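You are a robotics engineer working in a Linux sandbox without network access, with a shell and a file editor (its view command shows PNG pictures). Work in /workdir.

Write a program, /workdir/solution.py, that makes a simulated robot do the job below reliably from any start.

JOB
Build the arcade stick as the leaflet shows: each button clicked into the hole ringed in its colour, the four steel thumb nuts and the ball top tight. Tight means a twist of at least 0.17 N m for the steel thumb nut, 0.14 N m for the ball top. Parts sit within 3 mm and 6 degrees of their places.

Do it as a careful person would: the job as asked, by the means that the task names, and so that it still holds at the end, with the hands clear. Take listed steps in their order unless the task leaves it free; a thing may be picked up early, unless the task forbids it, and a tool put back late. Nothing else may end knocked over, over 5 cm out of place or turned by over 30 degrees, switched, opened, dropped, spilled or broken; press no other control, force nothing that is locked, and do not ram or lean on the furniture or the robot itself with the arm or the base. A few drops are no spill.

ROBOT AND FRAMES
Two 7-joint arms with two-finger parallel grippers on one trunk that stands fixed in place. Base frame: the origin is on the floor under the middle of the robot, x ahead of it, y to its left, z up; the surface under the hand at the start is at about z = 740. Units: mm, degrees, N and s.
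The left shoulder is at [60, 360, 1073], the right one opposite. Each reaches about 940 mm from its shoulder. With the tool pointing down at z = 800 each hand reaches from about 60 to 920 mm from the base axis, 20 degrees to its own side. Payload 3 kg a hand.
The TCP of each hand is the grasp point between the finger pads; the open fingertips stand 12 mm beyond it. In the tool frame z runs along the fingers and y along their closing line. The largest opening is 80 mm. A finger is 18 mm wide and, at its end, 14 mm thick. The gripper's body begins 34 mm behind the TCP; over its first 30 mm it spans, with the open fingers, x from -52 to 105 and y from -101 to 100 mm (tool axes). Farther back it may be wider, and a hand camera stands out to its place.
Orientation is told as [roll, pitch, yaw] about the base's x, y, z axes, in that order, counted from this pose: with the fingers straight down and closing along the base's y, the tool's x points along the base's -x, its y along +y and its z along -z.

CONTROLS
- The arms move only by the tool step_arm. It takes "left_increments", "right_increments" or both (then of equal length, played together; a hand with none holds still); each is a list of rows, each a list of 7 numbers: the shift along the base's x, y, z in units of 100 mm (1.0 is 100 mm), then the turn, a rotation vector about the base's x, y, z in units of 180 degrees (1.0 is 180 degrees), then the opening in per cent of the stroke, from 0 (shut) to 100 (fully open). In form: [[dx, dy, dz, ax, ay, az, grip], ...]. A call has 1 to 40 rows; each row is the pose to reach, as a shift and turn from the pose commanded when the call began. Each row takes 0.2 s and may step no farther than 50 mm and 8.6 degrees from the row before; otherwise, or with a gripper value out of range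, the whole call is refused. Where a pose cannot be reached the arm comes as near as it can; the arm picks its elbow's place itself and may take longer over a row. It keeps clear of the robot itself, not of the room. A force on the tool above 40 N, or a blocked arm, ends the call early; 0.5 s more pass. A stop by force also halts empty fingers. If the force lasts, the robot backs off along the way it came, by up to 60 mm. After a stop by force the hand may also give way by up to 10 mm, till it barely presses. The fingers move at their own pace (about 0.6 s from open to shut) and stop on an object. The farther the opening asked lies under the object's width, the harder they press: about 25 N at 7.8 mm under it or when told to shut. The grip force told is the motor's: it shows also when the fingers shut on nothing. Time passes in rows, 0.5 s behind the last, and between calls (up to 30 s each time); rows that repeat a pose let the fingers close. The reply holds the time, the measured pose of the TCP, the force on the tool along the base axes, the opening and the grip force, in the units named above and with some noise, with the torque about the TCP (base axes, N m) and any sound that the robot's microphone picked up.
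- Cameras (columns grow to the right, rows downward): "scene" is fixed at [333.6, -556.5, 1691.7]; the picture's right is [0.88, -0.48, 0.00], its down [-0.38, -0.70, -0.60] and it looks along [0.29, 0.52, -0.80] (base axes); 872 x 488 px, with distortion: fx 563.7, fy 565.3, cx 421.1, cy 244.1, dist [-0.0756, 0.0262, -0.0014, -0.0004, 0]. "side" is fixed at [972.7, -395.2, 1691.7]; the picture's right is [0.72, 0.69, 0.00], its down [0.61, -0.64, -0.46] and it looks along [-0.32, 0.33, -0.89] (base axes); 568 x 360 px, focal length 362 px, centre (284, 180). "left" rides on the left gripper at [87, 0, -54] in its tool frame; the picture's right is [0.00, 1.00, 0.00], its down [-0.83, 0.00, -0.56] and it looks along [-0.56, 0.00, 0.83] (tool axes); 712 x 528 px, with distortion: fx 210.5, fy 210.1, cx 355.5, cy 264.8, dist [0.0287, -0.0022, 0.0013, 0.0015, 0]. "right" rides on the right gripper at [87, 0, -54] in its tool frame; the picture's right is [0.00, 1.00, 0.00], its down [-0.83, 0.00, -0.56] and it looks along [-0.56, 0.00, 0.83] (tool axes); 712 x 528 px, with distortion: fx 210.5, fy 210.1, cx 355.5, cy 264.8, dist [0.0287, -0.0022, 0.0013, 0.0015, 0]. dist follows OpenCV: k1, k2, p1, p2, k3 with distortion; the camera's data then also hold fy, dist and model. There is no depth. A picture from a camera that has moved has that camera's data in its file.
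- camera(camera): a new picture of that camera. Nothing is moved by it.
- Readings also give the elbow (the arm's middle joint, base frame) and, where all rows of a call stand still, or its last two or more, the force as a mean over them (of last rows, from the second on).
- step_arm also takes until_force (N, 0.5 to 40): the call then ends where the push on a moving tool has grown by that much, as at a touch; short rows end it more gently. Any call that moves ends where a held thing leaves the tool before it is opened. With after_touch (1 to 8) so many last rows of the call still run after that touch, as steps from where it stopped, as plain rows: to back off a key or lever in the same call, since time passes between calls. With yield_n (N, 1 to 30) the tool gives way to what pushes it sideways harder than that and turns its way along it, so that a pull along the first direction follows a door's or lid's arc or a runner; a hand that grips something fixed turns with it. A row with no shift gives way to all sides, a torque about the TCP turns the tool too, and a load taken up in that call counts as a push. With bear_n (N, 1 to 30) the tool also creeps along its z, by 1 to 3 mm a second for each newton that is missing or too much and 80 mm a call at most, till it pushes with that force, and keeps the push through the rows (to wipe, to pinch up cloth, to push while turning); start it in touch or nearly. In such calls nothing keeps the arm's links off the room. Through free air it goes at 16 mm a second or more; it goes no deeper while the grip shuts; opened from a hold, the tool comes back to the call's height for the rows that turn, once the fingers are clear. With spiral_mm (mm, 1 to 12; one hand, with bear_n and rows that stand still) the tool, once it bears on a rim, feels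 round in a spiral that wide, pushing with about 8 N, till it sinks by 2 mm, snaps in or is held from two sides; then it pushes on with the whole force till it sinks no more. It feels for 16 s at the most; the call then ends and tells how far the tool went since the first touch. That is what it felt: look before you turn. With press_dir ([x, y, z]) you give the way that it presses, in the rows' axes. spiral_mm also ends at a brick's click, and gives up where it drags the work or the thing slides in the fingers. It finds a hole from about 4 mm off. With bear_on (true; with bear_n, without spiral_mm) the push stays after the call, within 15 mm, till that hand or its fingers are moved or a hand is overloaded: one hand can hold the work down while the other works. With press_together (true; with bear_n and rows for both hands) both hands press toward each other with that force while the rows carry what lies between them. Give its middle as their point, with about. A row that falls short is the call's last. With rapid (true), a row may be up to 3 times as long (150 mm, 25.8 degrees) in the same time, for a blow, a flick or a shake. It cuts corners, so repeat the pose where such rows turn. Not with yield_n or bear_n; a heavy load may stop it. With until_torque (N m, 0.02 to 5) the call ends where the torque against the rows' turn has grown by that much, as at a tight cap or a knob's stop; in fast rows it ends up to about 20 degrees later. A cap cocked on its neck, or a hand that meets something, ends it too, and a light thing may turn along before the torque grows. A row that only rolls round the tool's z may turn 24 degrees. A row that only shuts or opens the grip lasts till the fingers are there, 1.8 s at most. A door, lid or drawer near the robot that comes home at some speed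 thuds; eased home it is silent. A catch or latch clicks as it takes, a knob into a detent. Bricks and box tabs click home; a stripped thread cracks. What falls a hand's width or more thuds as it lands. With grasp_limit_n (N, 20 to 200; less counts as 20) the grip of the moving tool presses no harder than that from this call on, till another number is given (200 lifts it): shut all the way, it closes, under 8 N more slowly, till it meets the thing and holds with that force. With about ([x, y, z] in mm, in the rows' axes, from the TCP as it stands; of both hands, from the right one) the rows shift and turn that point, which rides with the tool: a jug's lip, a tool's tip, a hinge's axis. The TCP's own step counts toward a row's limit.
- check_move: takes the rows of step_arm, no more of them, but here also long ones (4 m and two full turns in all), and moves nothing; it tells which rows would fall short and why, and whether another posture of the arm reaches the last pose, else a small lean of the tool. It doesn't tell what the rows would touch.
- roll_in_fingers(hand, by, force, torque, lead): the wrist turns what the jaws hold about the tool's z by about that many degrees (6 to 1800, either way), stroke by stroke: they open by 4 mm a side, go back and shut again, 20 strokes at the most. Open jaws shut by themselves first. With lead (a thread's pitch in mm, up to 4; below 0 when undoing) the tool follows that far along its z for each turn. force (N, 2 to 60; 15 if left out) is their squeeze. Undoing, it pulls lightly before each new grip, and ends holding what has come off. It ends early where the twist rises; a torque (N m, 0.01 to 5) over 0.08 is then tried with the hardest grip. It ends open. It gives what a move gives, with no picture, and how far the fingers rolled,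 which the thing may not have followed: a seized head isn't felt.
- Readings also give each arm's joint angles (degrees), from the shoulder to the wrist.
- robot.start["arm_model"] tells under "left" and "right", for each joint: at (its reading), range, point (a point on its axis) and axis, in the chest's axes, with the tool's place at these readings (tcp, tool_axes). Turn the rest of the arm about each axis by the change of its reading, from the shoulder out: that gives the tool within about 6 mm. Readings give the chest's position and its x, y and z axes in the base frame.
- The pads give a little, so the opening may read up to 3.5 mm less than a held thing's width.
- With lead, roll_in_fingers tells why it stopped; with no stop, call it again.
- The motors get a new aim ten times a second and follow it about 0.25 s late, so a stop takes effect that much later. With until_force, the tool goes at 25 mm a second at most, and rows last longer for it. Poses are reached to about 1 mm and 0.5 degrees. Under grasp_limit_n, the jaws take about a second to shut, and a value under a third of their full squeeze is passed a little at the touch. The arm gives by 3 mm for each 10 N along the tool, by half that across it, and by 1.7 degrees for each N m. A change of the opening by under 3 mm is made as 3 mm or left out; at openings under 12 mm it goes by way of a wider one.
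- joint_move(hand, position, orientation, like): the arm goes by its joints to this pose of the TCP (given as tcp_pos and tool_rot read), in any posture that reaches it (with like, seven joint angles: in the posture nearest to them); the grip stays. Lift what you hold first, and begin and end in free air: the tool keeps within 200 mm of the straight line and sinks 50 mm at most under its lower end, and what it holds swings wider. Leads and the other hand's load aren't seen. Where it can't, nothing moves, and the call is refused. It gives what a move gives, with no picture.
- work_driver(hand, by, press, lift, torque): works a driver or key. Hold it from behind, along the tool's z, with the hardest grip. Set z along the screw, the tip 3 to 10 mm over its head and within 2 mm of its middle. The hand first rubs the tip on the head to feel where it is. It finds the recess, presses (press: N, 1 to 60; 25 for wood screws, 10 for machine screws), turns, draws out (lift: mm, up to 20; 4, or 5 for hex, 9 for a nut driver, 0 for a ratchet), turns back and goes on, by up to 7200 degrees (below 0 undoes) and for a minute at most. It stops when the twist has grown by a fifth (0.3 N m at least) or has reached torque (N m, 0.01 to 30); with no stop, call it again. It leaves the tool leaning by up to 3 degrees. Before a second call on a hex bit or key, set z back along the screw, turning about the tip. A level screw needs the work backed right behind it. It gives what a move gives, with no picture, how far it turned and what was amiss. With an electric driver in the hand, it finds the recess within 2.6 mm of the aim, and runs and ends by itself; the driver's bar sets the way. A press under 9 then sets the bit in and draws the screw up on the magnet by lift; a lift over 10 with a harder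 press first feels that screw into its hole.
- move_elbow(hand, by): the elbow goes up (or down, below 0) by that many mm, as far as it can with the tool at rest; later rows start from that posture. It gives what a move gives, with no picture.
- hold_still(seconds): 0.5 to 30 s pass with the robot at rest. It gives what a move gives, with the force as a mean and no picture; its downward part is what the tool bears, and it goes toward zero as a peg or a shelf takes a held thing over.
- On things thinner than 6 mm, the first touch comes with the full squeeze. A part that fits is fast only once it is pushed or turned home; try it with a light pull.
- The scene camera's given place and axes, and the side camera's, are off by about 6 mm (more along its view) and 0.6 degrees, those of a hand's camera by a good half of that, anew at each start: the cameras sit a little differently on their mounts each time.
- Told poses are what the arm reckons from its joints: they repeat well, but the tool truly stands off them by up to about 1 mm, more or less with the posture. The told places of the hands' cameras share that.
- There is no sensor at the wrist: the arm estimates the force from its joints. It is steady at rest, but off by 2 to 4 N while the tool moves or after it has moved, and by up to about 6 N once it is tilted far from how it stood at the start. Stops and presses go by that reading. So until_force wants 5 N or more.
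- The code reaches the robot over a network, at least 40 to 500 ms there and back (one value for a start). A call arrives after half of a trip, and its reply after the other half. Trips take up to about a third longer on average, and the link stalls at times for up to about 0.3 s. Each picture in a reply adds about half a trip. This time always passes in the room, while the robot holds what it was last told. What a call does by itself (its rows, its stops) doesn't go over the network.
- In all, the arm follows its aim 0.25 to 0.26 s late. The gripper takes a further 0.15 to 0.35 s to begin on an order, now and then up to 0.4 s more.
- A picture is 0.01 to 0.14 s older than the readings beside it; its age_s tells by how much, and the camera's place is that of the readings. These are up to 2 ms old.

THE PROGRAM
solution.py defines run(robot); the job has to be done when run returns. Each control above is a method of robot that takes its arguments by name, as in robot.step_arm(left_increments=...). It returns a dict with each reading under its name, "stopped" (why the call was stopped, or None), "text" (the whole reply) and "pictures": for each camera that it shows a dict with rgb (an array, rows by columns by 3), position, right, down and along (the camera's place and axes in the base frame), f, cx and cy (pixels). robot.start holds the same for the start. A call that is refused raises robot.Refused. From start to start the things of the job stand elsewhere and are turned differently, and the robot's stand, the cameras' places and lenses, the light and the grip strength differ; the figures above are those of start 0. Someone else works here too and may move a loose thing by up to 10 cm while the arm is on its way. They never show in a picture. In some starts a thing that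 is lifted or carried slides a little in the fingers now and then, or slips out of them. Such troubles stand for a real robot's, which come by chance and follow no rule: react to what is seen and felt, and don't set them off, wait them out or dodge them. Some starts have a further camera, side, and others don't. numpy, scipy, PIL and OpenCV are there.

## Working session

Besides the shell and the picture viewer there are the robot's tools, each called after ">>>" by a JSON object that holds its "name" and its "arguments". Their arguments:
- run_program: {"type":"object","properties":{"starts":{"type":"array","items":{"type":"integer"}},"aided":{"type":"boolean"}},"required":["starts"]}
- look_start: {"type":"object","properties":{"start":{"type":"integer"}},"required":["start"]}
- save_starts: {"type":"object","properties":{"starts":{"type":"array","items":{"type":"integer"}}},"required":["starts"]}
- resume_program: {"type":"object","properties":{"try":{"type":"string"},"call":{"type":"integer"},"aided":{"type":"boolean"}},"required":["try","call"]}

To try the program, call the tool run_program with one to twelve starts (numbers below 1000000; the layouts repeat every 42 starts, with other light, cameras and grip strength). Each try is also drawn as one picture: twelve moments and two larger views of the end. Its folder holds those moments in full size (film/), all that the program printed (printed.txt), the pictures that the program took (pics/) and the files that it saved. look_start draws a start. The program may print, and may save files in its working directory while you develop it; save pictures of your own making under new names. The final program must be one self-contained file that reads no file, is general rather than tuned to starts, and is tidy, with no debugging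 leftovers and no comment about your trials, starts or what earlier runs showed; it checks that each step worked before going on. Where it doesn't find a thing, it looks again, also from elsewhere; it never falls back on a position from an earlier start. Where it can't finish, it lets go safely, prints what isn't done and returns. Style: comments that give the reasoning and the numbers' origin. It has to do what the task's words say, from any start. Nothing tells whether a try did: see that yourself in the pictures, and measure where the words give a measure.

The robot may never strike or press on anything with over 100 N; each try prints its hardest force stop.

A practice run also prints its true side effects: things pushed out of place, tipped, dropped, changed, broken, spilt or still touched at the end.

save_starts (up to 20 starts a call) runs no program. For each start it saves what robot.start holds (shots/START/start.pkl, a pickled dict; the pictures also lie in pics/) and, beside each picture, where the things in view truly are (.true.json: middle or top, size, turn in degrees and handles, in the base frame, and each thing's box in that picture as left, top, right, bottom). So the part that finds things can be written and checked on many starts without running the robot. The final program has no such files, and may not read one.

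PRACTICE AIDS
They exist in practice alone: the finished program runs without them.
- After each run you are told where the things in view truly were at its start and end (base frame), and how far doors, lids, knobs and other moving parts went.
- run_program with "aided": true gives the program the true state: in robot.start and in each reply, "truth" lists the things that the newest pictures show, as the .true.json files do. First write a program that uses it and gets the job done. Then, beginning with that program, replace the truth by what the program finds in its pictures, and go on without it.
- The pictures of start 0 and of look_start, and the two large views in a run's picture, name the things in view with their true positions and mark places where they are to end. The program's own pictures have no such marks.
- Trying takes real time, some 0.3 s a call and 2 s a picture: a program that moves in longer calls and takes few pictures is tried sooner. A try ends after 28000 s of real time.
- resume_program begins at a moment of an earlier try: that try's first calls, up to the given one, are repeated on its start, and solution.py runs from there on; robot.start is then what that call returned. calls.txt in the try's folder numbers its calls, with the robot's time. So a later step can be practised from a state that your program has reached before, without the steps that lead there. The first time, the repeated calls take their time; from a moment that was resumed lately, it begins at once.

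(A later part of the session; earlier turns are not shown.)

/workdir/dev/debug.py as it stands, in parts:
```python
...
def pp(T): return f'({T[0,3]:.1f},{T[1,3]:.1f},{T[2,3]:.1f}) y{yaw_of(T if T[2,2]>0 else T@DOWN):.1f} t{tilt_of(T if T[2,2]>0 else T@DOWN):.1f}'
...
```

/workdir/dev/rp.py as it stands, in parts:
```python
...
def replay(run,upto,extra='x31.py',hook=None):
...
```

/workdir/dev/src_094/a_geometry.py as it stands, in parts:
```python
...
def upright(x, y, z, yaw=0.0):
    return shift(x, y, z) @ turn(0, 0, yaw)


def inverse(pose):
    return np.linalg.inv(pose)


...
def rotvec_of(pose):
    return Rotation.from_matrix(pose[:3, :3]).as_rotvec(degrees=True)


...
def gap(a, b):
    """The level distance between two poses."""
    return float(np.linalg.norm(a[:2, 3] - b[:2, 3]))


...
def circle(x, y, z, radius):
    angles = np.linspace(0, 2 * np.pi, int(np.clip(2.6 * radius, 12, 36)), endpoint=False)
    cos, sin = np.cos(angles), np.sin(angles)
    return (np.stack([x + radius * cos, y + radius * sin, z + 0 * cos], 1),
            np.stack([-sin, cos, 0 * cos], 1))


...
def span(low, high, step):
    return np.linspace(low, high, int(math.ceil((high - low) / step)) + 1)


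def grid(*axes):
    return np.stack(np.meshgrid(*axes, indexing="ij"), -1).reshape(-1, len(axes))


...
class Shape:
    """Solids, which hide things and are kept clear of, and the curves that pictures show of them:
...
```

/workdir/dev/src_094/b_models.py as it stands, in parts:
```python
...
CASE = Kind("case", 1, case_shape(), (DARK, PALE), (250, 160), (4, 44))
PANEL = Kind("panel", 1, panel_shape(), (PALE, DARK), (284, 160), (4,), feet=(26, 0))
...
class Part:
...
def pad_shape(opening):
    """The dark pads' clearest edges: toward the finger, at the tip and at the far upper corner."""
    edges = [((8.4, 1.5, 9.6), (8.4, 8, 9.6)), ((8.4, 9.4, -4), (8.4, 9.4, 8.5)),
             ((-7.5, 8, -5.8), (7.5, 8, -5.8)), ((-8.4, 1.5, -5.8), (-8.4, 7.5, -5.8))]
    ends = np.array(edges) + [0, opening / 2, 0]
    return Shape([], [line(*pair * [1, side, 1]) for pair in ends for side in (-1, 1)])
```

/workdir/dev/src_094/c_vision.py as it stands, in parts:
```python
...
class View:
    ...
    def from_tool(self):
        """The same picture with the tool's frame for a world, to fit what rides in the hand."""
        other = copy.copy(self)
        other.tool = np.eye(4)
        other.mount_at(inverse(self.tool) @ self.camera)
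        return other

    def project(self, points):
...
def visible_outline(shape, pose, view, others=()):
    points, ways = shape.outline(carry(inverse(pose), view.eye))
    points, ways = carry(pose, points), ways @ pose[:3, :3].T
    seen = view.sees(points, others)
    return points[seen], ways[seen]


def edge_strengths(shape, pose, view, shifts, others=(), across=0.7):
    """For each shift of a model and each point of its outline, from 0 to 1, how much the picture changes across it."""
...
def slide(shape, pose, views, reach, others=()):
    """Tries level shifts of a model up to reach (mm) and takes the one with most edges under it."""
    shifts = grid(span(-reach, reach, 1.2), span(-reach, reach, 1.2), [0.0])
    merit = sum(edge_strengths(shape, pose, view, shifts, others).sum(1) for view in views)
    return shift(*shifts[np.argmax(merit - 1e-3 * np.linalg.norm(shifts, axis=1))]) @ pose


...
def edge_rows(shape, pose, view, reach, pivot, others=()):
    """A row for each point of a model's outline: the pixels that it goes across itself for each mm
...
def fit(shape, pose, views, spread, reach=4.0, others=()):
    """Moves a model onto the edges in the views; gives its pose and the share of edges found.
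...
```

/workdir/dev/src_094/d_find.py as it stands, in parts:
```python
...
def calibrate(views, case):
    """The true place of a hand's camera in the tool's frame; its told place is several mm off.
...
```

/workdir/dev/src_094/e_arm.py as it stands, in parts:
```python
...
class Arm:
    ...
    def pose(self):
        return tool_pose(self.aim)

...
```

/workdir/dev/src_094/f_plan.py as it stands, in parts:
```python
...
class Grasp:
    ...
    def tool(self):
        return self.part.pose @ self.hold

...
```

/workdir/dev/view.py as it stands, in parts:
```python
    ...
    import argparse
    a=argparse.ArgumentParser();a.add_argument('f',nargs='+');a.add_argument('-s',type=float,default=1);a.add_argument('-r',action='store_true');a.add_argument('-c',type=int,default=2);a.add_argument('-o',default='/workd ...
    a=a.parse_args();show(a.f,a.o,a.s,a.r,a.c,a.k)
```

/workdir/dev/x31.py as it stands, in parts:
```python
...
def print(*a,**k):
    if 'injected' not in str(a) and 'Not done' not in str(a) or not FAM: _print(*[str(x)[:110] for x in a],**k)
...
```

```bash
cd /workdir/dev; cat src/c_vision.py; grep -n "def calibrate" -A48 src/d_find.py
```

```text
# ---------------------------------------------------------------- pictures

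def camera_pose(picture):
    pose = shift(*picture["position"])
    pose[:3, :3] = Rotation.from_matrix(np.array([picture[k] for k in ("right", "down", "along")]).T).as_matrix()
    return pose


def tints(image):
    """Logarithms of red over green, of blue over green, and of green: shade changes only the last."""
    logs = np.log(image + 4)
    return logs[..., 0] - logs[..., 1], logs[..., 2] - logs[..., 1], logs[..., 1]


class View:
    """One picture of a hand's camera, with the tool's pose and opening at that moment."""

    def __init__(self, picture, tool, mount, opening, table_tint=None):
        self.rgb, self.tool, self.opening = np.ascontiguousarray(picture["rgb"]), tool, opening
        self.focus = np.array([picture["f"], picture.get("fy", picture["f"])], float)
        self.centre = np.array([picture["cx"], picture["cy"]]) - 0.5    # told from the pixel's corner
        self.lens = np.array(picture.get("dist", np.zeros(5)), float)
        self.image = cv2.GaussianBlur(self.rgb.astype(np.float32), (0, 0), 0.6)
        self.fingers = finger_shape(opening)
        self.mount_at(mount)
        self.table_tint = self.commonest_tint() if table_tint is None else table_tint

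    def mount_at(self, mount):
        self.camera = self.tool @ mount
        self.eye = self.camera[:3, 3]

    def from_tool(self):
        """The same picture with the tool's frame for a world, to fit what rides in the hand."""
        other = copy.copy(self)
        other.tool = np.eye(4)
        other.mount_at(inverse(self.tool) @ self.camera)
        return other

    def project(self, points):
        local = (points - self.eye) @ self.camera[:3, :3]
        depth = np.maximum(local[..., 2], 1e-3)
        x, y = local[..., 0] / depth, local[..., 1] / depth
        k1, k2, p1, p2 = self.lens[:4]
        square = np.minimum(x * x + y * y, 9)       # beyond the picture the lens's model folds back
        radial = 1 + k1 * square + k2 * square ** 2
        return self.centre + self.focus * np.stack([x * radial + 2 * p1 * x * y + p2 * (square + 2 * x * x),
                                                    y * radial + 2 * p2 * x * y + p1 * (square + 2 * y * y)], -1)

    def rays(self, pixels):
        matrix = np.array([[self.focus[0], 0, self.centre[0]], [0, self.focus[1], self.centre[1]], [0, 0, 1]])
        flat = cv2.undistortPoints(np.asarray(pixels, float).reshape(-1, 1, 2), matrix, self.lens)[:, 0]
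        return unit(np.hstack([flat, np.ones((len(flat), 1))])) @ self.camera[:3, :3].T

    def commonest_tint(self):
        """The tint that most of the table top straight under the camera has."""
        points = grid(np.arange(0, 200, 5.0), np.arange(-150, 150, 5.0), [TABLE_Z]) + [*self.eye[:2], 0]
        red, blue, _ = tints(self.sample(self.project(points[self.sees(points)])))
        samples = np.stack([red, blue], 1)
        alike = np.abs(samples[:, None] - samples).max(2) < 0.02
        return np.median(samples[alike[alike.sum(1).argmax()]], axis=0)

    def colours(self):
        """Each pixel's kind of colour, judged against the table, which cancels light and cast."""
        red, blue, green = tints(cv2.GaussianBlur(self.image, (0, 0), 0.6))
        red, blue = red - self.table_tint[0], blue - self.table_tint[1]
        height, width = red.shape
        pixels = grid(np.arange(1.5, height, 4), np.arange(1.5, width, 4))[:, ::-1]
        covered = ~self.sees(self.eye + 1000 * self.rays(pixels), grow=1.5)
        covered = cv2.resize(covered.reshape(len(np.arange(1.5, height, 4)), -1).astype(np.uint8), (width, height))
        plain = (np.abs(red) < 0.03) & (np.abs(blue) < 0.03) & (covered == 0)
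        light = green - np.percentile(green[plain] if plain.sum() > 2000 else green, 65)
        black = (light < -1.3) | ((light < -0.55) & (blue > 0.04))      # shadows keep the table's tint
        return np.select([covered > 0, red > 0.45, blue < -0.6, blue - red > 0.5, black,
                          blue > 0.04, (red > 0.08) & (blue < -0.1)],
                         [UNSEEN, RED, YELLOW, BLUE, DARK, PALE, WOOD], TABLE).astype(np.uint8)

    def colours_at(self, points):
        height, width = self.colours.shape
        pixels = np.clip(self.project(points) + 0.5, 0, [width - 1, height - 1]).astype(int)
        return self.colours[pixels[..., 1], pixels[..., 0]]         # the picture's border is UNSEEN

    def inside(self, pixels, border):
        height, width = self.rgb.shape[:2]
        return ((pixels[..., 0] > border) & (pixels[..., 0] < width - 1 - border)
                & (pixels[..., 1] > border) & (pixels[..., 1] < height - 1 - border))

    def sees(self, points, others=(), grow=1.0):
        """Which points lie in the picture, hidden neither by the gripper nor by the other parts."""
        seen = self.inside(self.project(points), 6)
        for shape, pose in [(self.fingers, self.tool)] + [(part.shape, part.pose) for part in others]:
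            back = inverse(pose)
            seen &= ~shape.hides(carry(back, points), carry(back, self.eye), grow if shape is self.fingers else -0.3)
        return seen

    def sample(self, pixels, image=None):
        image = self.image if image is None else image
        flat = pixels.reshape(len(pixels), -1, 2).astype(np.float32)
        values = cv2.remap(image, flat, None, cv2.INTER_LINEAR, borderMode=cv2.BORDER_REPLICATE)
        return values.reshape(pixels.shape[:-1] + image.shape[2:])

    def normals(self, points, ways):
        """The pixels of a curve, and the directions across it in the picture."""
        pixels = self.project(points)
        along = unit(self.project(points + 0.05 * ways) - pixels)
        return pixels, np.stack([along[:, 1], -along[:, 0]], 1)

    def edge_offsets(self, pixels, normals, reach):
        """How far across the curve the clearest edge lies (pixels), and its contrast."""
        steps = np.arange(-reach - 0.75, reach + 0.76, 0.25)
        across = pixels[:, None] + steps[None, :, None] * normals[:, None]
        along = 0.8 * np.stack([-normals[:, 1], normals[:, 0]], 1)[:, None]
        profile = (self.sample(across - along) + self.sample(across) + self.sample(across + along)) / 3
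        contrast, steps = np.linalg.norm(profile[:, 4:] - profile[:, :-4], axis=2), steps[2:-2]
        before, middle, after = contrast[:, :-2], contrast[:, 1:-1], contrast[:, 2:]
        # Of two edges the nearer one wins, unless the farther is much the clearer.
        merit = np.where((middle >= before) & (middle > after), middle, 0) / (1 + (steps[1:-1] / reach) ** 2)
        pick = np.arange(len(pixels)), merit.argmax(1)
        bend = np.minimum(before[pick] - 2 * middle[pick] + after[pick], -1e-6)
        offsets = steps[1:-1][pick[1]] + 0.125 * (before[pick] - after[pick]) / bend
        return offsets, np.where(merit[pick] > 0, middle[pick], 0)


def visible_outline(shape, pose, view, others=()):
    points, ways = shape.outline(carry(inverse(pose), view.eye))
    points, ways = carry(pose, points), ways @ pose[:3, :3].T
    seen = view.sees(points, others)
    return points[seen], ways[seen]


def edge_strengths(shape, pose, view, shifts, others=(), across=0.7):
    """For each shift of a model and each point of its outline, from 0 to 1, how much the picture changes across it."""
    points, ways = visible_outline(shape, pose, view, others)
    if len(points) == 0:
        return np.zeros((len(shifts), 0))
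    aside, pixels = across * view.normals(points, ways)[1], view.project(points + shifts[:, None])
    contrast = np.linalg.norm(view.sample(pixels + aside) - view.sample(pixels - aside), axis=2)
    return contrast / (contrast + 20)


def slide(shape, pose, views, reach, others=()):
    """Tries level shifts of a model up to reach (mm) and takes the one with most edges under it."""
    shifts = grid(span(-reach, reach, 1.2), span(-reach, reach, 1.2), [0.0])
    merit = sum(edge_strengths(shape, pose, view, shifts, others).sum(1) for view in views)
    return shift(*shifts[np.argmax(merit - 1e-3 * np.linalg.norm(shifts, axis=1))]) @ pose


EDGE_CONTRAST = 5.0     # grey levels a pixel; the grain stays under half of it
PER_DEGREE = np.array([1, 1, 1, *[math.pi / 180] * 3])


def edge_rows(shape, pose, view, reach, pivot, others=()):
    """A row for each point of a model's outline: the pixels that it goes across itself for each mm
    of shift and each degree of turn about pivot, the pixels to the edge, and the edge's weight."""
    points, ways = visible_outline(shape, pose, view, others)
    if len(points) == 0:
        return np.zeros((0, 8))
    pixels, normals = view.normals(points, ways)
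    offset, contrast = view.edge_offsets(pixels, normals, reach)
    per_mm = np.stack([((view.project(points + 0.1 * axis) - pixels) * normals).sum(1) / 0.1 for axis in np.eye(3)], 1)
    return np.column_stack([np.hstack([per_mm, np.cross(points - pivot, per_mm)]) * PER_DEGREE,
                            offset, np.where(contrast > EDGE_CONTRAST, contrast / (contrast + 15), 0)])


def solve(rows, spread, moved, reach):
    """Least squares, with Cauchy's weights against wrong edges, for unknowns that lie within about
    spread of where they began and have moved so far. Gives the next step and the share of edges found."""
    slopes, offsets, weights = rows[:, :-2], rows[:, -2], rows[:, -1]
    step, scale, firmness = 0 * moved, max(0.35, reach / 4), np.maximum(spread, 1e-4) ** -2
    for _ in range(8):
        trust = weights / (1 + ((offsets - slopes @ step) / scale) ** 2) / (2 * scale) ** 2
        step = np.linalg.solve(slopes.T @ (trust[:, None] * slopes) + np.diag(firmness),
                               slopes.T @ (trust * offsets) - moved * firmness)
    return step, np.sum((weights > 0) & (np.abs(offsets - slopes @ step) < 0.8)) / max(len(rows), 1)


def nudged(pose, step):
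    return shift(*pose[:3, 3] + step[:3]) @ turn(*step[3:]) @ shift(*-pose[:3, 3]) @ pose


def fit(shape, pose, views, spread, reach=4.0, others=()):
    """Moves a model onto the edges in the views; gives its pose and the share of edges found.

    spread: how far it may be off in x, y, z and about x, y, z (base axes). reach: in pixels.
    """
    moved = np.zeros(6)
    for width in np.geomspace(reach, 1.5, 6):
        rows = np.vstack([edge_rows(shape, pose, view, width, pose[:3, 3], others) for view in views])
        step, found = solve(rows, spread, moved, width)
        pose, moved = nudged(pose, step), moved + step
    return pose, found
391:def calibrate(views, case):
392-    """The true place of a hand's camera in the tool's frame; its told place is several mm off.
393-
394-    It is fitted to the finger pads and to the case, which lies level and at one spot in all the
395-    views. The unknowns: the scene's shift and turn in the tool's frame, the case's shift and
396-    yaw, and for each view the arm's own error.
397-    """
398-    def pads(view):
399-        bare = view.from_tool()
400-        bare.fingers = Shape([])
401-        return pad_shape(view.opening), np.eye(4), bare
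402-
403-    # The fingers have several edges side by side, so all shifts are tried before any is refined.
404-    shifts = grid(*[span(-12, 12, 1)] * 3)
405-    best = sum(edge_strengths(*pads(view), shifts, across=1.2).sum(1) for view in views).argmax()
406-    mount = shift(*-shifts[best]) @ inverse(views[0].tool) @ views[0].camera
407-    for view in views:
408-        view.mount_at(mount)
409-    near = [view for view in views if gap(view.camera, case) < 260]
410-    case = slide(CASE.shape, case, near, 16)
411-    spread = np.array([3, 3, 3, 0.4, 0.4, 0.4, 8, 8, 1, 2] + [0.3, 0.3, 0.3, 0.1, 0.1, 0.1] * len(near))
412-    moved = 0 * spread
413-    for reach in (6, 5, 4, 3, 2, 2, 1.5, 1.5):
414-        blocks = [np.insert(edge_rows(*pads(view), reach, 0), [6] * (len(spread) - 6), 0, axis=1) for view in views]
415-        for k, view in enumerate(near):
416-            rows = edge_rows(CASE.shape, inverse(view.tool) @ case, view.from_tool(), reach, 0)
417-            shifts, turns = rows[:, :3] @ view.tool[:3, :3].T, rows[:, 3:6] @ view.tool[:3, :3].T
418-            yaws = turns[:, 2] + shifts @ np.cross(UP, (view.tool - case)[:3, 3]) * math.pi / 180
419-            blocks.append(np.column_stack([rows[:, :6], shifts, yaws, np.kron(np.eye(len(near))[k], rows[:, :6]), rows[:, 6:]]))
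420-        moved[10:] = 0
421-        step, _ = solve(np.vstack(blocks), spread, moved, reach)
422-        mount, moved = inverse(nudged(np.eye(4), step[:6])) @ mount, moved + step
423-        case = nudged(case, np.insert(step[6:10], 3, [0, 0]))
424-        for view in views:
425-            view.mount_at(mount)
426-    return mount
```

```bash
cd /workdir/dev; cat debug.py; cat rp.py | head -60; grep -h "survey case" /workdir/runs/0[89]*/trace.txt | cut -c1-150 | awk '{$1="";$2="";print}' | sort -u | head -100
```

```text
# ================= DEBUG (dev only)
import pickle, sys, time, traceback, os
np.set_printoptions(precision=2,suppress=True,linewidth=220)
def pp(T): return f'({T[0,3]:.1f},{T[1,3]:.1f},{T[2,3]:.1f}) y{yaw_of(T if T[2,2]>0 else T@DOWN):.1f} t{tilt_of(T if T[2,2]>0 else T@DOWN):.1f}'
class Done(BaseException): pass
class Tape:
    """logs the calls; the first ones may be answered from an earlier run's log"""
    def __init__(s,robot,src=None,upto=0):
        s.r=robot; s.src=src; s.upto=upto; s.Refused=robot.Refused if robot else RuntimeError
        s.old=pickle.load(open(src+'/log.pkl','rb')) if src else None
        s.start=s.fill(0) if src else robot.start
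        s.log=[('start',{},s.old[0][2] if src else s.strip(s.start,0))]
    def strip(s,r,n):
        r=dict(r); r['pictures']={k:{**{a:b for a,b in p.items() if a!='rgb'},'file':f'{os.getcwd()}/pics/{n:03d}_{k}.png'} for k,p in r.get('pictures',{}).items()}; return r
    def fill(s,n):
        r=dict(s.old[n][2]); r['pictures']={k:{**p,'rgb':s.load(n,p) if n else None} for k,p in r['pictures'].items()}; return r
    def load(s,n,p):
        import glob
        d=os.path.dirname(p['file']); mine=[i for i,(a,_,r) in enumerate(s.old) if a=='camera' and os.path.dirname(next(iter(r['pictures'].values()))['file'])==d]
        fs=sorted(glob.glob(d+'/*.png'),key=lambda f:int(os.path.basename(f).split('_')[0]))
        return cv2.imread(fs[len(fs)-len(mine)+mine.index(n)])[...,::-1]
    def __getattr__(s,name):
        def g(**k):
            n=len(s.log)
            if s.src and n<=s.upto:
                if n>=len(s.old): raise Done('end of tape')
                if s.old[n][0]!=name: raise Done(f'tape differs at {n}: {s.old[n][0]} vs {name}')
                s.log.append(s.old[n]); return s.fill(n)
            if s.r is None: raise Done('end')
            if time.process_time()>CAP: print('CPU CAP'); raise Done('cpu cap')
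            r=getattr(s.r,name)(**k); s.log.append((name,k,s.strip(r,n)))
            if r.get('stopped') and 'until_force' not in k and 'until_torque' not in k: say('STOP',name,r['stopped'])
            return r
        return g
TAPE=None; TRACE=[]; CAP=800
def say(*a):
    if TAPE is None: return print(*a)
    t=next(r['time_s'] for _,_,r in TAPE.log[::-1] if 'time_s' in r)
    TRACE.append(f'{len(TAPE.log)-1} {t:.0f}s '+' '.join(str(x) for x in a))
    if ECHO: print(TRACE[-1])
ECHO=False
def trace(owner,name,show):
    if not hasattr(owner,name): return
    f=getattr(owner,name)
    def g(*a,**k):
        try: r=f(*a,**k)
        except Trouble as e: say(name,'TROUBLE',e); raise
        try:
            t=show(r,*a,**k)
            if t: say(name,t)
        except Exception as e: say(name,'trace error',repr(e))
        return r
    setattr(owner,name,g)
exec(open('/workdir/dev/traces.py').read())
_run=run
def run(robot,src=None,upto=0):
    global TAPE
    TAPE=Tape(robot,src or RESUME[0],upto or RESUME[1]); t0=time.time()
    try: _run(TAPE)
    except Done as e: say('DONE',e)
    except Exception: print(traceback.format_exc()[-200:]); say(traceback.format_exc())
    finally:
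        if robot:
            pickle.dump(TAPE.log,open('log.pkl','wb')); open('trace.txt','w').write('\n'.join(TRACE)+'\n')
            print('calls',len(TAPE.log),'real',round(time.time()-t0),'cpu',round(time.process_time()))
"""replays a run offline with the current source up to a call; leaves the job in JOB"""
import sys,os,glob,subprocess
def replay(run,upto,extra='x31.py',hook=None):
    s=''.join(open(f).read() for f in sorted(glob.glob('/workdir/dev/'+os.environ.get('SRC','src')+'/*.py')))
    s+=open('/workdir/dev/debug.py').read().replace("exec(open('/workdir/dev/traces.py').read())",open('/workdir/dev/traces.py').read())+'\nRESUME=(None,0)\n'
    if extra: s+=open('/workdir/dev/'+extra).read()
    os.chdir('/workdir/runs/'+run); G={'__name__':'sol'}; import types; m=types.ModuleType('sol'); sys.modules['sol']=m; G=m.__dict__; exec(compile(s,'sol','exec'),G); os.chdir('/workdir/dev')
    init=G['Job'].__init__
    def keep(j,r): init(j,r); G['JOB']=j
    G['Job'].__init__=keep
    if hook: hook(G)
    G['run'](None,'/workdir/runs/'+run,upto); return G
def dump(G,name):
    import pickle; j=G['JOB']
    pickle.dump(dict(built=[(p.kind.name,p.pose,p.score) for p in j.built],fixtures=[(p.kind.name,p.pose,p.score) for p in j.fixtures],loose=[(p.kind.name,p.pose,p.score) for p in j.loose],bare=j.bare,turning_x=j.turning_x,start=G['TAPE'].start),open(f'/workdir/dev/states/{name}.pkl','wb'))
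if __name__=='__main__':
    os.makedirs('/workdir/dev/states',exist_ok=True)
    G=replay(sys.argv[1],int(sys.argv[2]),None if len(sys.argv)>3 else 'x31.py'); print(G['TRACE'][-1][:200]); dump(G,f'{sys.argv[1]}_{sys.argv[2]}')
  survey case (594.1,0.3,739.4) y-90.1 t0.1 mounts [ 89.1 -2.3 -53.62][-0.02 -0.45 0.01] [ 89.75 -2.67 -58.37][0.21 0.19 0.12]
  survey case (594.4,99.9,740.3) y-90.0 t0.2 mounts [ 83.09 -4.74 -48.69][ 0.04 0.43 -0.31] [ 83.85 -1.09 -51.9 ][-0.04 -0.35 -0.04]
  survey case (594.5,100.4,740.8) y-89.9 t0.1 mounts [ 91.56 -1.28 -51.86][ 0.13 0.24 -0.26] [ 87.32 0.95 -55.37][ 0.04 0.02 -0.09]
  survey case (594.6,100.1,739.9) y-90.0 t0.2 mounts [ 89.82 2.72 -55.62][-0.28 0.18 -0.48] [ 86.69 1.11 -53.1 ][ 0.09 -0.25 0.08]
  survey case (594.6,100.4,739.8) y-89.9 t0.2 mounts [ 86.71 3.46 -50.51][-0.02 -0.27 0.05] [ 88.86 -0.3 -56.6 ][0.3 0.16 0.03]
  survey case (594.6,100.5,739.9) y-90.0 t0.1 mounts [ 90.23 -2.07 -56.76][-0.36 0.11 -0.17] [ 90.44 0.12 -60.8 ][-0.03 -0.07 -0.11]
  survey case (594.6,100.6,740.2) y-89.9 t0.1 mounts [ 87.23 -1.09 -56.88][ 0.3 -0.26 -0.07] [ 85.45 -1.74 -51.21][0.08 0.25 0.07]
  survey case (594.7,-99.5,740.0) y-90.0 t0.2 mounts [ 86.76 -1.47 -53.95][-0.18 0.4 -0.21] [ 85.64 -0.35 -55.07][ 0.6 -0.37 -0.22]
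  survey case (594.7,0.1,739.9) y-90.0 t0.1 mounts [ 92.01 -1.7 -60.12][0.15 0.02 0.01] [ 86.25 -0.6 -51.62][ 0.16 0.12 -0.46]
  survey case (594.7,0.9,740.0) y-89.9 t0.2 mounts [ 85. 4.13 -55.08][0.2 0.36 0.66] [ 90.74 -1.89 -60.98][-0.46 -0.18 -0.36]
  survey case (594.7,100.3,739.9) y-90.0 t0.2 mounts [ 89.84 2.72 -55.56][-0.27 0.15 -0.48] [ 86.68 1.15 -53.07][ 0.11 -0.27 0.09]
  survey case (594.7,51.1,739.9) y-89.9 t0.1 mounts [ 82.38 0.44 -53.76][-0.17 0.32 0.19] [ 88.04 -1.32 -53.19][ 0.1 -0.2 0.15]
  survey case (594.8,0.2,739.8) y-90.1 t0.1 mounts [ 87.54 0.55 -56.42][-0.08 0.14 -0.11] [ 87.73 1.97 -56.17][-0.37 -0.04 -0.33]
  survey case (594.8,0.8,739.6) y-90.0 t0.1 mounts [ 91.21 2.66 -57.63][-0.02 0.14 -0.25] [ 87.79 3.32 -60.8 ][0.02 0.47 0.15]
  survey case (594.8,1.3,740.8) y-89.9 t0.2 mounts [ 84.88 0.12 -50.89][0. 0.29 0.13] [ 88.96 1.17 -49.59][0.01 0.21 0.04]
  survey case (594.8,100.1,739.8) y-90.0 t0.2 mounts [ 89.83 2.74 -55.59][-0.28 0.16 -0.46] [ 86.69 1.12 -53.09][ 0.08 -0.26 0.09]
  survey case (594.8,100.1,739.9) y-90.0 t0.2 mounts [ 87.75 2.12 -53.1 ][ 0.06 0.16 -0.1 ] [ 92.54 0.54 -59.59][-0.18 -0.1 -0.1 ]
  survey case (594.8,100.5,739.6) y-89.9 t0.1 mounts [ 85.3 0.28 -58.68][-0.28 0.14 0.21] [ 87.66 -2.54 -54.76][0.04 0.06 0.36]
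  survey case (594.8,100.5,740.6) y-90.1 t0.2 mounts [ 91.55 -1.27 -51.9 ][ 0.15 0.26 -0.27] [ 87.32 0.96 -55.31][ 0.04 -0.01 -0.08]
  survey case (594.8,100.7,740.0) y-89.9 t0.2 mounts [ 85.75 0.06 -45.92][0.16 0.23 0.3 ] [ 80.47 -0.65 -48.46][ 0.05 -0.32 -0.05]
  survey case (594.9,100.5,740.0) y-89.9 t0.2 mounts [ 87.23 -1.15 -56.84][ 0.3 -0.28 -0.1 ] [ 85.49 -1.71 -51.2 ][0.1 0.23 0.07]
  survey case (594.9,100.5,740.0) y-90.0 t0.1 mounts [ 84.95 1.66 -56.63][0.33 0.26 0.06] [ 76.65 2.03 -46.81][ 0.06 -0.11 -0.19]
  survey case (594.9,101.2,740.0) y-89.8 t0.0 mounts [ 86.76 1.9 -56.74][-0.01 -0. 0.16] [ 86.3 -0.96 -53.2 ][0.27 0.03 0.07]
  survey case (595.0,-0.1,740.6) y-89.9 t0.1 mounts [ 83.84 -0.34 -49.62][ 0.15 -0.05 0.25] [ 86.34 0.03 -55.8 ][-0.03 0.26 0.06]
  survey case (595.0,-99.5,740.0) y-90.0 t0.1 mounts [ 87.6 -1.2 -57.25][0.28 0.01 0.07] [ 83.93 -2. -50.55][-0.12 -0.13 -0.01]
  survey case (595.0,-99.9,739.6) y-90.0 t0.1 mounts [ 86.62 -4.11 -58.61][-0.04 -0.09 0.22] [ 88.09 -1.05 -52.95][ 0.19 -0.19 -0.09]
  survey case (595.0,0.3,739.7) y-89.9 t0.1 mounts [ 89.71 1.84 -52.08][0.06 0.39 0.42] [ 87.66 -0.76 -53.24][-0.02 0.02 -0.02]
  survey case (595.0,100.4,739.9) y-89.9 t0.1 mounts [ 84.95 1.61 -56.65][0.26 0.26 0.08] [ 76.58 1.95 -46.79][ 0.04 -0.1 -0.22]
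  survey case (595.0,100.5,739.9) y-89.9 t0.1 mounts [ 84.89 1.71 -56.66][0.34 0.29 0.09] [ 76.66 1.99 -46.79][ 0.05 -0.13 -0.22]
  survey case (595.0,101.3,739.8) y-89.8 t0.0 mounts [ 86.75 1.89 -56.72][-0.02 -0.01 0.16] [ 86.3 -0.98 -53.24][0.24 0.04 0.07]
  survey case (595.0,101.4,739.8) y-89.8 t0.1 mounts [ 86.69 1.97 -56.79][0.01 0.04 0.19] [ 86.3 -1.05 -53.22][0.25 0.04 0.03]
  survey case (595.1,-0.2,740.5) y-90.1 t0.3 mounts [ 87.46 2.71 -52.76][-0.29 0.44 -0.01] [ 85.24 -6.51 -55.86][ 0.12 0.13 -0.67]
  survey case (595.1,-50.0,740.2) y-90.0 t0.1 mounts [ 83.49 -2.16 -53.32][ 0.17 0.02 -0.39] [ 83.12 0.42 -52.1 ][-0.15 0.06 0.25]
  survey case (595.1,-50.1,740.1) y-90.1 t0.1 mounts [ 86.27 -1.48 -56.61][ 0.43 0.43 -0.09] [ 90.17 1.09 -53.22][-0.23 -0.1 -0.08]
  survey case (595.1,-99.2,740.0) y-90.0 t0.1 mounts [ 87.57 -1.3 -57.19][ 0.25 -0.01 0.04] [ 83.96 -1.94 -50.51][-0.12 -0.15 0.03]
  survey case (595.1,0.2,740.1) y-90.0 t0.2 mounts [ 92.55 -1.12 -51.98][0.32 0.02 0.14] [ 86.08 0.23 -50.58][ 0.02 0.1 -0.04]
  survey case (595.1,0.5,740.2) y-89.9 t0.1 mounts [ 85.37 4.29 -54.15][ 0.06 -0.22 -0.21] [ 86.27 -1.31 -55.96][ 0.06 0.13 -0.07]
  survey case (595.1,50.2,739.8) y-90.0 t0.1 mounts [ 91.79 -1.61 -56.42][-0.59 -0.07 -0.22] [ 85.13 -2.47 -56.29][-0.15 0.03 0.17]
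  survey case (595.1,51.2,739.2) y-90.0 t0.1 mounts [ 87.86 -0.71 -53.97][-0.08 -0.2 0.01] [ 88.2 -1.41 -55.45][-0.08 0.15 -0.23]
  survey case (595.2,-100.0,739.2) y-90.0 t0.1 mounts [ 86.64 -4.19 -58.61][-0.06 -0.1 0.18] [ 88.12 -1.05 -52.89][ 0.21 -0.22 -0.1 ]
  survey case (595.2,1.1,740.3) y-90.1 t0.0 mounts [ 89.37 -3.29 -55.69][0.32 0.06 0.01] [ 85.13 1.78 -46.86][-0.29 0.22 0.2 ]
  survey case (595.2,100.1,740.2) y-90.0 t0.1 mounts [ 85.18 2.36 -48.2 ][0.12 0.27 0.13] [ 87.24 -0.16 -55.83][ 0.08 -0.03 -0.22]
  survey case (595.2,100.3,740.0) y-89.8 t0.1 mounts [ 88.29 -0.73 -56.61][ 0.16 -0.06 0.24] [ 87.38 -1.12 -51.81][-0.23 -0.16 -0.28]
  survey case (595.2,100.8,740.0) y-89.9 t0.1 mounts [ 87.1 3.23 -48.46][-0.26 -0.05 0.32] [ 88.38 -0.45 -55.76][ 0.35 0.19 -0.04]
  survey case (595.2,101.0,739.0) y-90.0 t0.1 mounts [ 90.57 2.33 -58.67][0.18 0.36 0.12] [ 86.61 -0.97 -50.65][0.27 0.07 0.06]
  survey case (595.2,50.3,739.6) y-90.1 t0.1 mounts [ 84.75 -0.41 -50.41][ 0.25 0.13 -0. ] [ 86.82 0.22 -53.72][-0.07 0.19 0.09]
  survey case (595.2,50.4,740.0) y-90.0 t0.0 mounts [ 86.34 0.36 -53.41][0.12 0.22 0.29] [ 89.48 0.88 -61.32][-0.02 -0.1 -0.13]
  survey case (595.3,-0.0,740.9) y-90.0 t0.1 mounts [ 86.52 -4.41 -51.45][-0.1 0.41 -0.48] [ 88.87 -4.26 -56.33][-0.02 0.15 0.12]
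  survey case (595.3,-0.1,740.1) y-89.9 t0.1 mounts [ 88.65 -0.55 -58.54][-0.07 0.14 0.02] [ 81.79 0.43 -54.2 ][ 0.1 0.31 -0.08]
  survey case (595.3,-99.8,740.1) y-90.0 t0.2 mounts [ 86.22 -2.14 -55.2 ][-0.23 -0.03 0.15] [ 86.6 0.26 -54.77][ 0.24 0.05 -0.26]
  survey case (595.3,0.1,740.1) y-90.0 t0.1 mounts [ 82.61 0.21 -50.06][ 0.01 -0.17 0.37] [ 87.22 0.17 -53.75][-0.18 0.44 -0.07]
  survey case (595.3,100.0,740.3) y-89.9 t0.2 mounts [ 81.82 4.47 -54.39][-0.16 0.08 0.15] [ 85.69 -2.39 -53.36][-0.35 0.12 -0.19]
  survey case (595.3,50.0,739.9) y-89.9 t0.1 mounts [ 86.95 -1.41 -53.58][-0.13 -0.13 -0.01] [ 86.66 -2.1 -52.5 ][ 0.08 -0.11 0.32]
  survey case (595.3,50.3,739.7) y-90.1 t0.1 mounts [ 84.72 -0.33 -50.45][0.27 0.16 0.03] [ 86.81 0.17 -53.78][-0.04 0.23 0.03]
  survey case (595.4,0.0,740.4) y-90.0 t0.1 mounts [ 88.26 -0.46 -50.09][-0.29 -0.04 0.02] [ 86.1 1.59 -49.47][ 0.06 -0.28 -0.05]
  survey case (595.4,0.8,739.7) y-89.9 t0.1 mounts [ 82.96 0.47 -46.09][ 0.42 -0.25 0.5 ] [ 85.95 -0.3 -54.32][ 0.1 -0.1 -0.12]
  survey case (595.4,100.1,739.9) y-90.0 t0.1 mounts [ 88.25 -2.04 -55.66][-0.1 0.09 -0.24] [ 92.82 0.24 -56.12][0.18 0.04 0.41]
  survey case (595.4,100.8,739.8) y-89.9 t0.1 mounts [ 84.64 0.35 -50.59][ 0.13 0.54 -0.22] [ 87.13 -3.74 -53.27][ 0.4 0.35 -0.24]
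  survey case (595.4,50.3,740.0) y-89.8 t0.1 mounts [ 88.58 1.23 -58.93][0. 0.26 0.35] [ 86.64 0.83 -55.23][-0.43 0.57 -0.12]
  survey case (595.5,-99.5,740.2) y-89.9 t0.1 mounts [ 83.58 3.46 -47.63][ 0.16 -0.07 -0.02] [ 87.03 -3.83 -52.22][-0.59 -0.01 -0.04]
  survey case (595.5,0.8,739.2) y-90.0 t0.1 mounts [ 85.91 0.38 -58.11][ 0.08 0.21 -0.5 ] [ 85.51 0.24 -51.74][ 0.13 -0.37 -0.1 ]
  survey case (595.5,100.0,740.5) y-90.0 t0.2 mounts [ 83.85 -1.06 -50.64][-0.03 -0.26 -0.03] [ 87.7 -0.86 -56.78][ 0.19 -0.31 0.02]
  survey case (595.5,100.1,739.8) y-89.9 t0.1 mounts [ 88.24 -1.97 -55.7 ][-0.08 0.11 -0.21] [ 92.83 0.21 -56.1 ][0.16 0.03 0.4 ]
  survey case (595.5,100.6,739.8) y-89.9 t0.1 mounts [ 85.05 -2.14 -51.84][ 0.04 -0.03 0.18] [ 86.7 1.28 -52.37][-0.26 0.11 0.2 ]
  survey case (595.5,100.8,740.1) y-89.8 t0.1 mounts [ 90.2 1.78 -56.4 ][0.63 0.27 0.45] [ 85.43 3.41 -54.25][-0.21 0.19 0.05]
  survey case (595.5,50.4,739.9) y-90.0 t0.1 mounts [ 87.06 -1.95 -54.56][-0.04 0.09 0.4 ] [ 90.44 1.63 -59.95][ 0.27 -0.04 0.27]
  survey case (595.6,-99.5,740.3) y-89.9 t0.1 mounts [ 83.57 3.49 -47.67][ 0.15 -0.04 -0. ] [ 87.08 -3.8 -52.16][-0.61 -0.05 -0.01]
  survey case (595.6,0.2,740.0) y-89.8 t0.1 mounts [ 87.89 -1.01 -57.51][-0.21 -0.05 -0.26] [ 90.96 0.1 -56.63][-0.23 -0.27 0.27]
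  survey case (595.6,50.7,739.8) y-89.8 t0.1 mounts [ 84.57 -1.31 -49.88][-0.26 0.05 0.03] [ 83.31 -1.1 -48.53][-0.39 0.1 -0.05]
  survey case (595.7,-100.0,740.1) y-89.9 t0.2 mounts [ 87.21 -2.33 -54.14][0.2 0.22 0.08] [ 90.04 -3.09 -52.96][-0.03 -0.06 0.21]
  survey case (595.7,-48.9,740.5) y-89.9 t0.2 mounts [ 88.99 1.3 -54.28][-0.04 -0.13 0.22] [ 92.9 2.47 -59.12][-0.01 0.2 -0.15]
  survey case (595.7,0.4,740.1) y-90.0 t0.2 mounts [ 88.97 0.53 -59.52][ 0.24 -0.08 0.27] [ 87.45 -1.29 -54.29][-0.26 -0.29 -0.27]
  survey case (595.7,100.8,740.5) y-89.9 t0.2 mounts [ 89.95 -0.35 -57.44][-0.4 0.1 0.37] [ 85.93 0.74 -51.44][-0.26 0.17 -0.37]
  survey case (595.7,100.9,740.6) y-90.0 t0.2 mounts [ 89.93 -0.41 -57.48][-0.41 0.13 0.34] [ 85.98 0.74 -51.46][-0.3 0.16 -0.34]
  survey case (595.9,100.7,741.2) y-89.9 t0.0 mounts [ 82.11 0.15 -48.82][-0.15 -0.23 -0.01] [ 88.83 -1.74 -55.34][ 0.09 0.47 -0.31]
  survey case (596.0,1.1,740.0) y-89.9 t0.2 mounts [ 84.5 0.88 -53.56][-0.13 -0.01 -0.11] [ 89.91 3.64 -61.04][ 0.46 -0.38 -0.01]
  survey case (644.9,0.1,740.1) y-90.0 t0.2 mounts [ 90.09 0.52 -54.64][-0.25 -0.6 -0.06] [ 89.09 0.71 -54.41][-0.41 0.01 0.06]
  survey case (644.9,50.4,740.4) y-89.9 t0.0 mounts [ 81.3 -0.03 -48.18][ 0.01 0.01 -0.02] [ 86.55 -3.8 -53.6 ][-0.1 0.43 0.04]
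  survey case (645.0,100.3,740.3) y-90.0 t0.1 mounts [ 82.91 -1.81 -50.24][0.23 0.11 0.07] [ 85.43 1.84 -56.35][ 0.12 0.35 -0.07]
  survey case (645.0,100.4,740.2) y-89.9 t0.1 mounts [ 82.92 -1.89 -50.23][0.21 0.09 0.03] [ 85.44 1.77 -56.33][ 0.13 0.34 -0.12]
  survey case (645.0,50.3,738.6) y-89.8 t0.1 mounts [ 82.36 2.68 -52.22][-0.12 0.01 -0.6 ] [ 91.01 4.23 -55.94][-0.05 0.04 0.01]
  survey case (645.1,100.3,740.3) y-90.0 t0.1 mounts [ 82.87 -1.82 -50.24][0.22 0.11 0.08] [ 85.39 1.79 -56.39][ 0.13 0.38 -0.11]
  survey case (645.2,-99.7,740.2) y-90.0 t0.1 mounts [ 87.62 -0.93 -52.53][ 0.27 -0.54 0.31] [ 84.78 1.05 -54.09][-0.23 -0.1 0.17]
  survey case (645.2,-99.8,740.1) y-90.0 t0.1 mounts [ 87.63 -1.01 -52.5 ][ 0.24 -0.56 0.28] [ 84.79 1.17 -54.06][-0.2 -0.12 0.23]
  survey case (645.2,0.7,739.7) y-89.9 t0.2 mounts [ 86.23 1.02 -56.57][0.01 0.2 0.3 ] [ 85.14 2.46 -51.05][-0.28 0.11 0.46]
  survey case (645.2,50.0,740.6) y-89.8 t0.1 mounts [ 82.45 3.46 -48.02][-0.25 0.1 -0.2 ] [ 85.67 -1.26 -55.5 ][ 0.11 0.06 -0.02]
  survey case (645.2,50.6,739.8) y-90.0 t0.2 mounts [ 88.32 3.19 -59.29][-0.07 -0.23 0.21] [ 87.18 0.2 -52.56][-0.04 0.09 -0.01]
  survey case (645.3,0.8,739.7) y-90.0 t0.1 mounts [ 89.48 2.86 -53.71][-0.02 0.74 -0.08] [ 87.79 1.19 -57.26][-0.06 0.43 -0.19]
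  survey case (645.5,-0.2,739.8) y-90.0 t0.1 mounts [ 87.78 -1.4 -54.99][0.01 0.16 0.24] [ 86.54 -5.59 -52.28][-0.02 0.38 -0.07]
  survey case (645.5,49.9,740.9) y-90.0 t0.1 mounts [ 82.76 -0.22 -48.67][-0.24 0.09 -0.24] [ 90.83 -1.4 -57.3 ][ 0.15 -0.25 -0.3 ]
  survey case (695.0,-48.8,739.6) y-90.0 t0.2 mounts [ 87.36 0.74 -58.7 ][-0.14 0.16 0.1 ] [ 89.81 -3.1 -52.69][-0.43 -0.19 0.01]
  survey case (695.2,-50.2,741.4) y-90.1 t0.2 mounts [ 88.5 -0.95 -55.53][-0.35 0.52 -0.11] [ 82.78 1.14 -44.4 ][-0.43 0.36 -0.27]
```

```bash
cd /workdir/dev; cat > t91.py <<'E'
import sys,pickle,numpy as np
from rp import replay
cap=[]
def hook(G):
    f=G['calibrate']
    def g(views,case):
        import copy
        cap.append(([copy.copy(v) for v in views],case.copy())); return f(views,case)
    G['calibrate']=g
G=replay(sys.argv[1],int(sys.argv[2]),None,hook)
globals().update({k:v for k,v in G.items() if not k.startswith('__')})
for views,case in cap:
    print('case',pp(case))
    def pads(view):
        bare = view.from_tool(); bare.fingers = Shape([]); return pad_shape(view.opening), np.eye(4), bare
    shifts = grid(*[span(-12, 12, 1)] * 3)
    m = sum(edge_strengths(*pads(view), shifts, across=1.2).sum(1) for view in views)
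    m0=inverse(views[0].tool) @ views[0].camera
    print('told',m0[:3,3])
    for i in np.argsort(-m)[:8]: print(m0[:3,3]-shifts[i],round(m[i],1))
    vs=[copy.copy(v) for v in views]
    for it in range(1):
        mount=calibrate(vs,case); print('cal',mount[:3,3],rotvec_of(mount@inverse(m0)))
    for v in vs:
        p=slide(CASE.shape,case,[v],6); p,f=fit(CASE.shape,p,[v],(2,2,1,0,0,1),4)
        r=edge_rows(*pads(v),2,0)
        print(' ',pp(v.tool),round(v.opening),'gap',round(gap(v.camera,case)),pp(p),round(f,2),'pads',len(r),round(np.mean((r[:,-1]>0)&(abs(r[:,-2])<0.8)),2))
    cap.pop() if len(cap)>2 else None
E
python3 t91.py 094_start165 47
```

```text
case (697.7,-49.6,739.7) y-90.0 t0.2
told [ 87.09   0.   -53.35]
[ 89.09   0.   -54.35] 187.2
[ 88.09   0.   -54.35] 187.1
[ 89.09   0.   -55.35] 180.1
[ 89.09  -1.   -54.35] 174.6
[ 90.09   0.   -55.35] 171.7
[ 89.09  -1.   -55.35] 169.2
[ 88.09  -1.   -54.35] 168.3
[ 90.09  -1.   -55.35] 161.0
cal [ 88.5   -0.95 -55.53] [-0.35  0.52 -0.11]
  (667.0,-90.5,880.0) y-50.0 t0.1 12 gap 92 (694.2,-49.2,739.6) y-90.1 t0.2 0.79 pads 26 1.0
  (666.8,-89.5,880.0) y80.0 t0.2 45 gap 135 (694.0,-48.4,739.3) y-89.9 t0.2 0.79 pads 26 0.96
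  (766.5,-139.1,880.3) y164.9 t0.2 79 gap 190 (693.6,-48.5,739.1) y-89.9 t0.2 0.78 pads 26 0.96
  (478.0,-150.1,919.8) y0.1 t0.1 12 gap 324 (694.7,-49.3,739.7) y-89.8 t0.2 0.67 pads 26 0.92
  (477.4,-419.9,919.8) y0.1 t0.1 46 gap 483 (694.5,-49.4,739.4) y-90.3 t0.2 0.78 pads 26 1.0
  (697.7,-420.6,920.1) y0.1 t0.1 79 gap 382 (695.2,-49.3,739.5) y-90.0 t0.2 0.79 pads 26 1.0
  (843.3,-379.5,919.9) y0.1 t0.2 12 gap 336 (695.1,-48.7,739.5) y-90.1 t0.2 0.63 pads 26 1.0
  (819.2,-159.7,920.3) y0.1 t0.1 46 gap 116 (694.6,-48.9,739.7) y-90.0 t0.2 0.87 pads 26 1.0
  (697.5,-69.6,920.3) y0.1 t0.1 79 gap 91 (694.1,-48.6,740.0) y-89.9 t0.2 0.76 pads 26 1.0
case (697.7,-49.6,739.7) y-90.0 t0.2
told [ 86.91   0.3  -53.25]
[ 82.91   2.3  -44.25] 135.9
[ 83.91   2.3  -44.25] 134.5
[ 81.91   2.3  -43.25] 129.3
[ 82.91   2.3  -43.25] 128.7
[ 82.91   1.3  -44.25] 120.5
[ 81.91   1.3  -43.25] 116.5
[ 83.91   1.3  -44.25] 116.1
[ 82.91   1.3  -43.25] 114.3
cal [ 82.78   1.14 -44.4 ] [-0.43  0.36 -0.27]
  (668.4,-9.6,879.9) y50.0 t0.3 46 gap 87 (695.4,-50.3,741.1) y-90.0 t0.2 0.72 pads 26 1.0
  (667.3,-10.2,880.1) y-79.9 t0.4 79 gap 129 (695.1,-51.1,741.0) y-90.1 t0.2 0.7 pads 26 1.0
  (767.3,40.8,879.8) y-164.8 t0.0 12 gap 186 (694.1,-50.9,740.6) y-90.0 t0.2 0.76 pads 26 0.77
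  (477.6,80.0,919.7) y-0.2 t0.1 12 gap 330 (696.2,-50.0,740.1) y-90.3 t0.2 0.74 pads 26 0.88
  (717.5,240.2,919.1) y-0.3 t0.0 46 gap 298 (695.5,-52.9,738.9) y-89.8 t0.2 0.64 pads 26 1.0
  (792.0,79.9,919.9) y-0.3 t0.1 79 gap 132 (695.6,-50.6,741.4) y-90.0 t0.2 0.79 pads 26 0.96
  (717.5,-29.6,920.0) y0.0 t0.2 12 gap 67 (695.3,-50.5,741.3) y-90.0 t0.2 0.8 pads 26 1.0
```

```bash
cd /workdir/dev; cat > t92.py <<'E'
import sys,pickle,numpy as np
from rp import replay
cap=[]
def hook(G):
    f=G['Job'].locate
    def g(j,view,arm):
        import copy
        before=j.built[0].pose.copy(); held=copy.copy(arm.held)
        f(j,view,arm); cap.append((view,before,j.built[0].pose.copy(),held,[copy.copy(p) for p in j.built],len(G['TAPE'].log)-1))
    G['Job'].locate=g
G=replay(sys.argv[1],int(sys.argv[2]),None,hook)
globals().update({k:v for k,v in G.items() if not k.startswith('__')})
ims=[]
for view,before,after,held,built,n in cap:
    screens=[p for p in built if p.kind not in (CASE,PANEL)]
    if held: screens.append(Part(held.kind,view.tool@held.pose))
    print(n,pp(view.tool),'before',pp(before),'after',pp(after))
    true=upright(695,-50,740,-90)
    for name,p0 in (('true',true),('after',after)):
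        p,f=fit(CASE.shape,p0,[view],(2,2,1,0,0,1),2,screens); print('   ',name,pp(p),round(f,2), round(edge_strengths(CASE.shape,p,view,np.zeros((1,3)),screens).sum(),1))
    if n in map(int,sys.argv[3:]):
        im=cv2.resize(view.rgb,None,fx=2,fy=2,interpolation=cv2.INTER_CUBIC)
        for p,c in ((true,(0,255,0)),(after,(255,0,0))):
            pts,_=visible_outline(CASE.shape,p,view,screens)
            for x,y in view.project(pts): cv2.circle(im,(int(2*x+1),int(2*y+1)),1,c,-1)
        ims.append(im)
cv2.imwrite('/workdir/pics/m.png',np.vstack(ims)[...,::-1])
E
python3 t92.py 094_start165 181 180
```

```text
81 (763.4,-95.2,835.0) y0.2 t1.1 before (695.2,-50.2,741.4) y-90.1 t0.2 after (694.5,-48.5,739.7) y-90.0 t0.0
    true (694.5,-48.6,739.5) y-89.9 t0.0 0.83 106.4
    after (694.5,-48.6,739.5) y-89.9 t0.0 0.82 106.3
92 (762.6,-93.2,860.1) y-0.0 t0.4 before (694.5,-48.5,739.7) y-90.0 t0.0 after (694.5,-48.7,739.4) y-89.9 t0.0
    true (694.5,-48.7,739.4) y-89.9 t0.0 0.75 68.8
    after (694.5,-48.7,739.4) y-89.9 t0.0 0.75 68.8
107 (736.3,-19.1,856.7) y-44.6 t10.2 before (694.5,-48.7,739.4) y-89.9 t0.0 after (697.1,-53.5,739.4) y-90.1 t0.0
    true (695.2,-49.6,741.3) y-89.9 t0.0 0.51 81.0
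    after (697.0,-53.5,739.3) y-90.2 t0.0 0.57 73.2
180 (738.9,-21.3,860.0) y-45.0 t10.1 before (697.1,-53.5,739.4) y-90.1 t0.0 after (697.0,-53.4,739.6) y-90.1 t0.0
    true (695.2,-50.9,741.4) y-90.1 t0.0 0.63 95.7
    after (697.0,-53.4,739.6) y-90.1 t0.0 0.53 78.5
```

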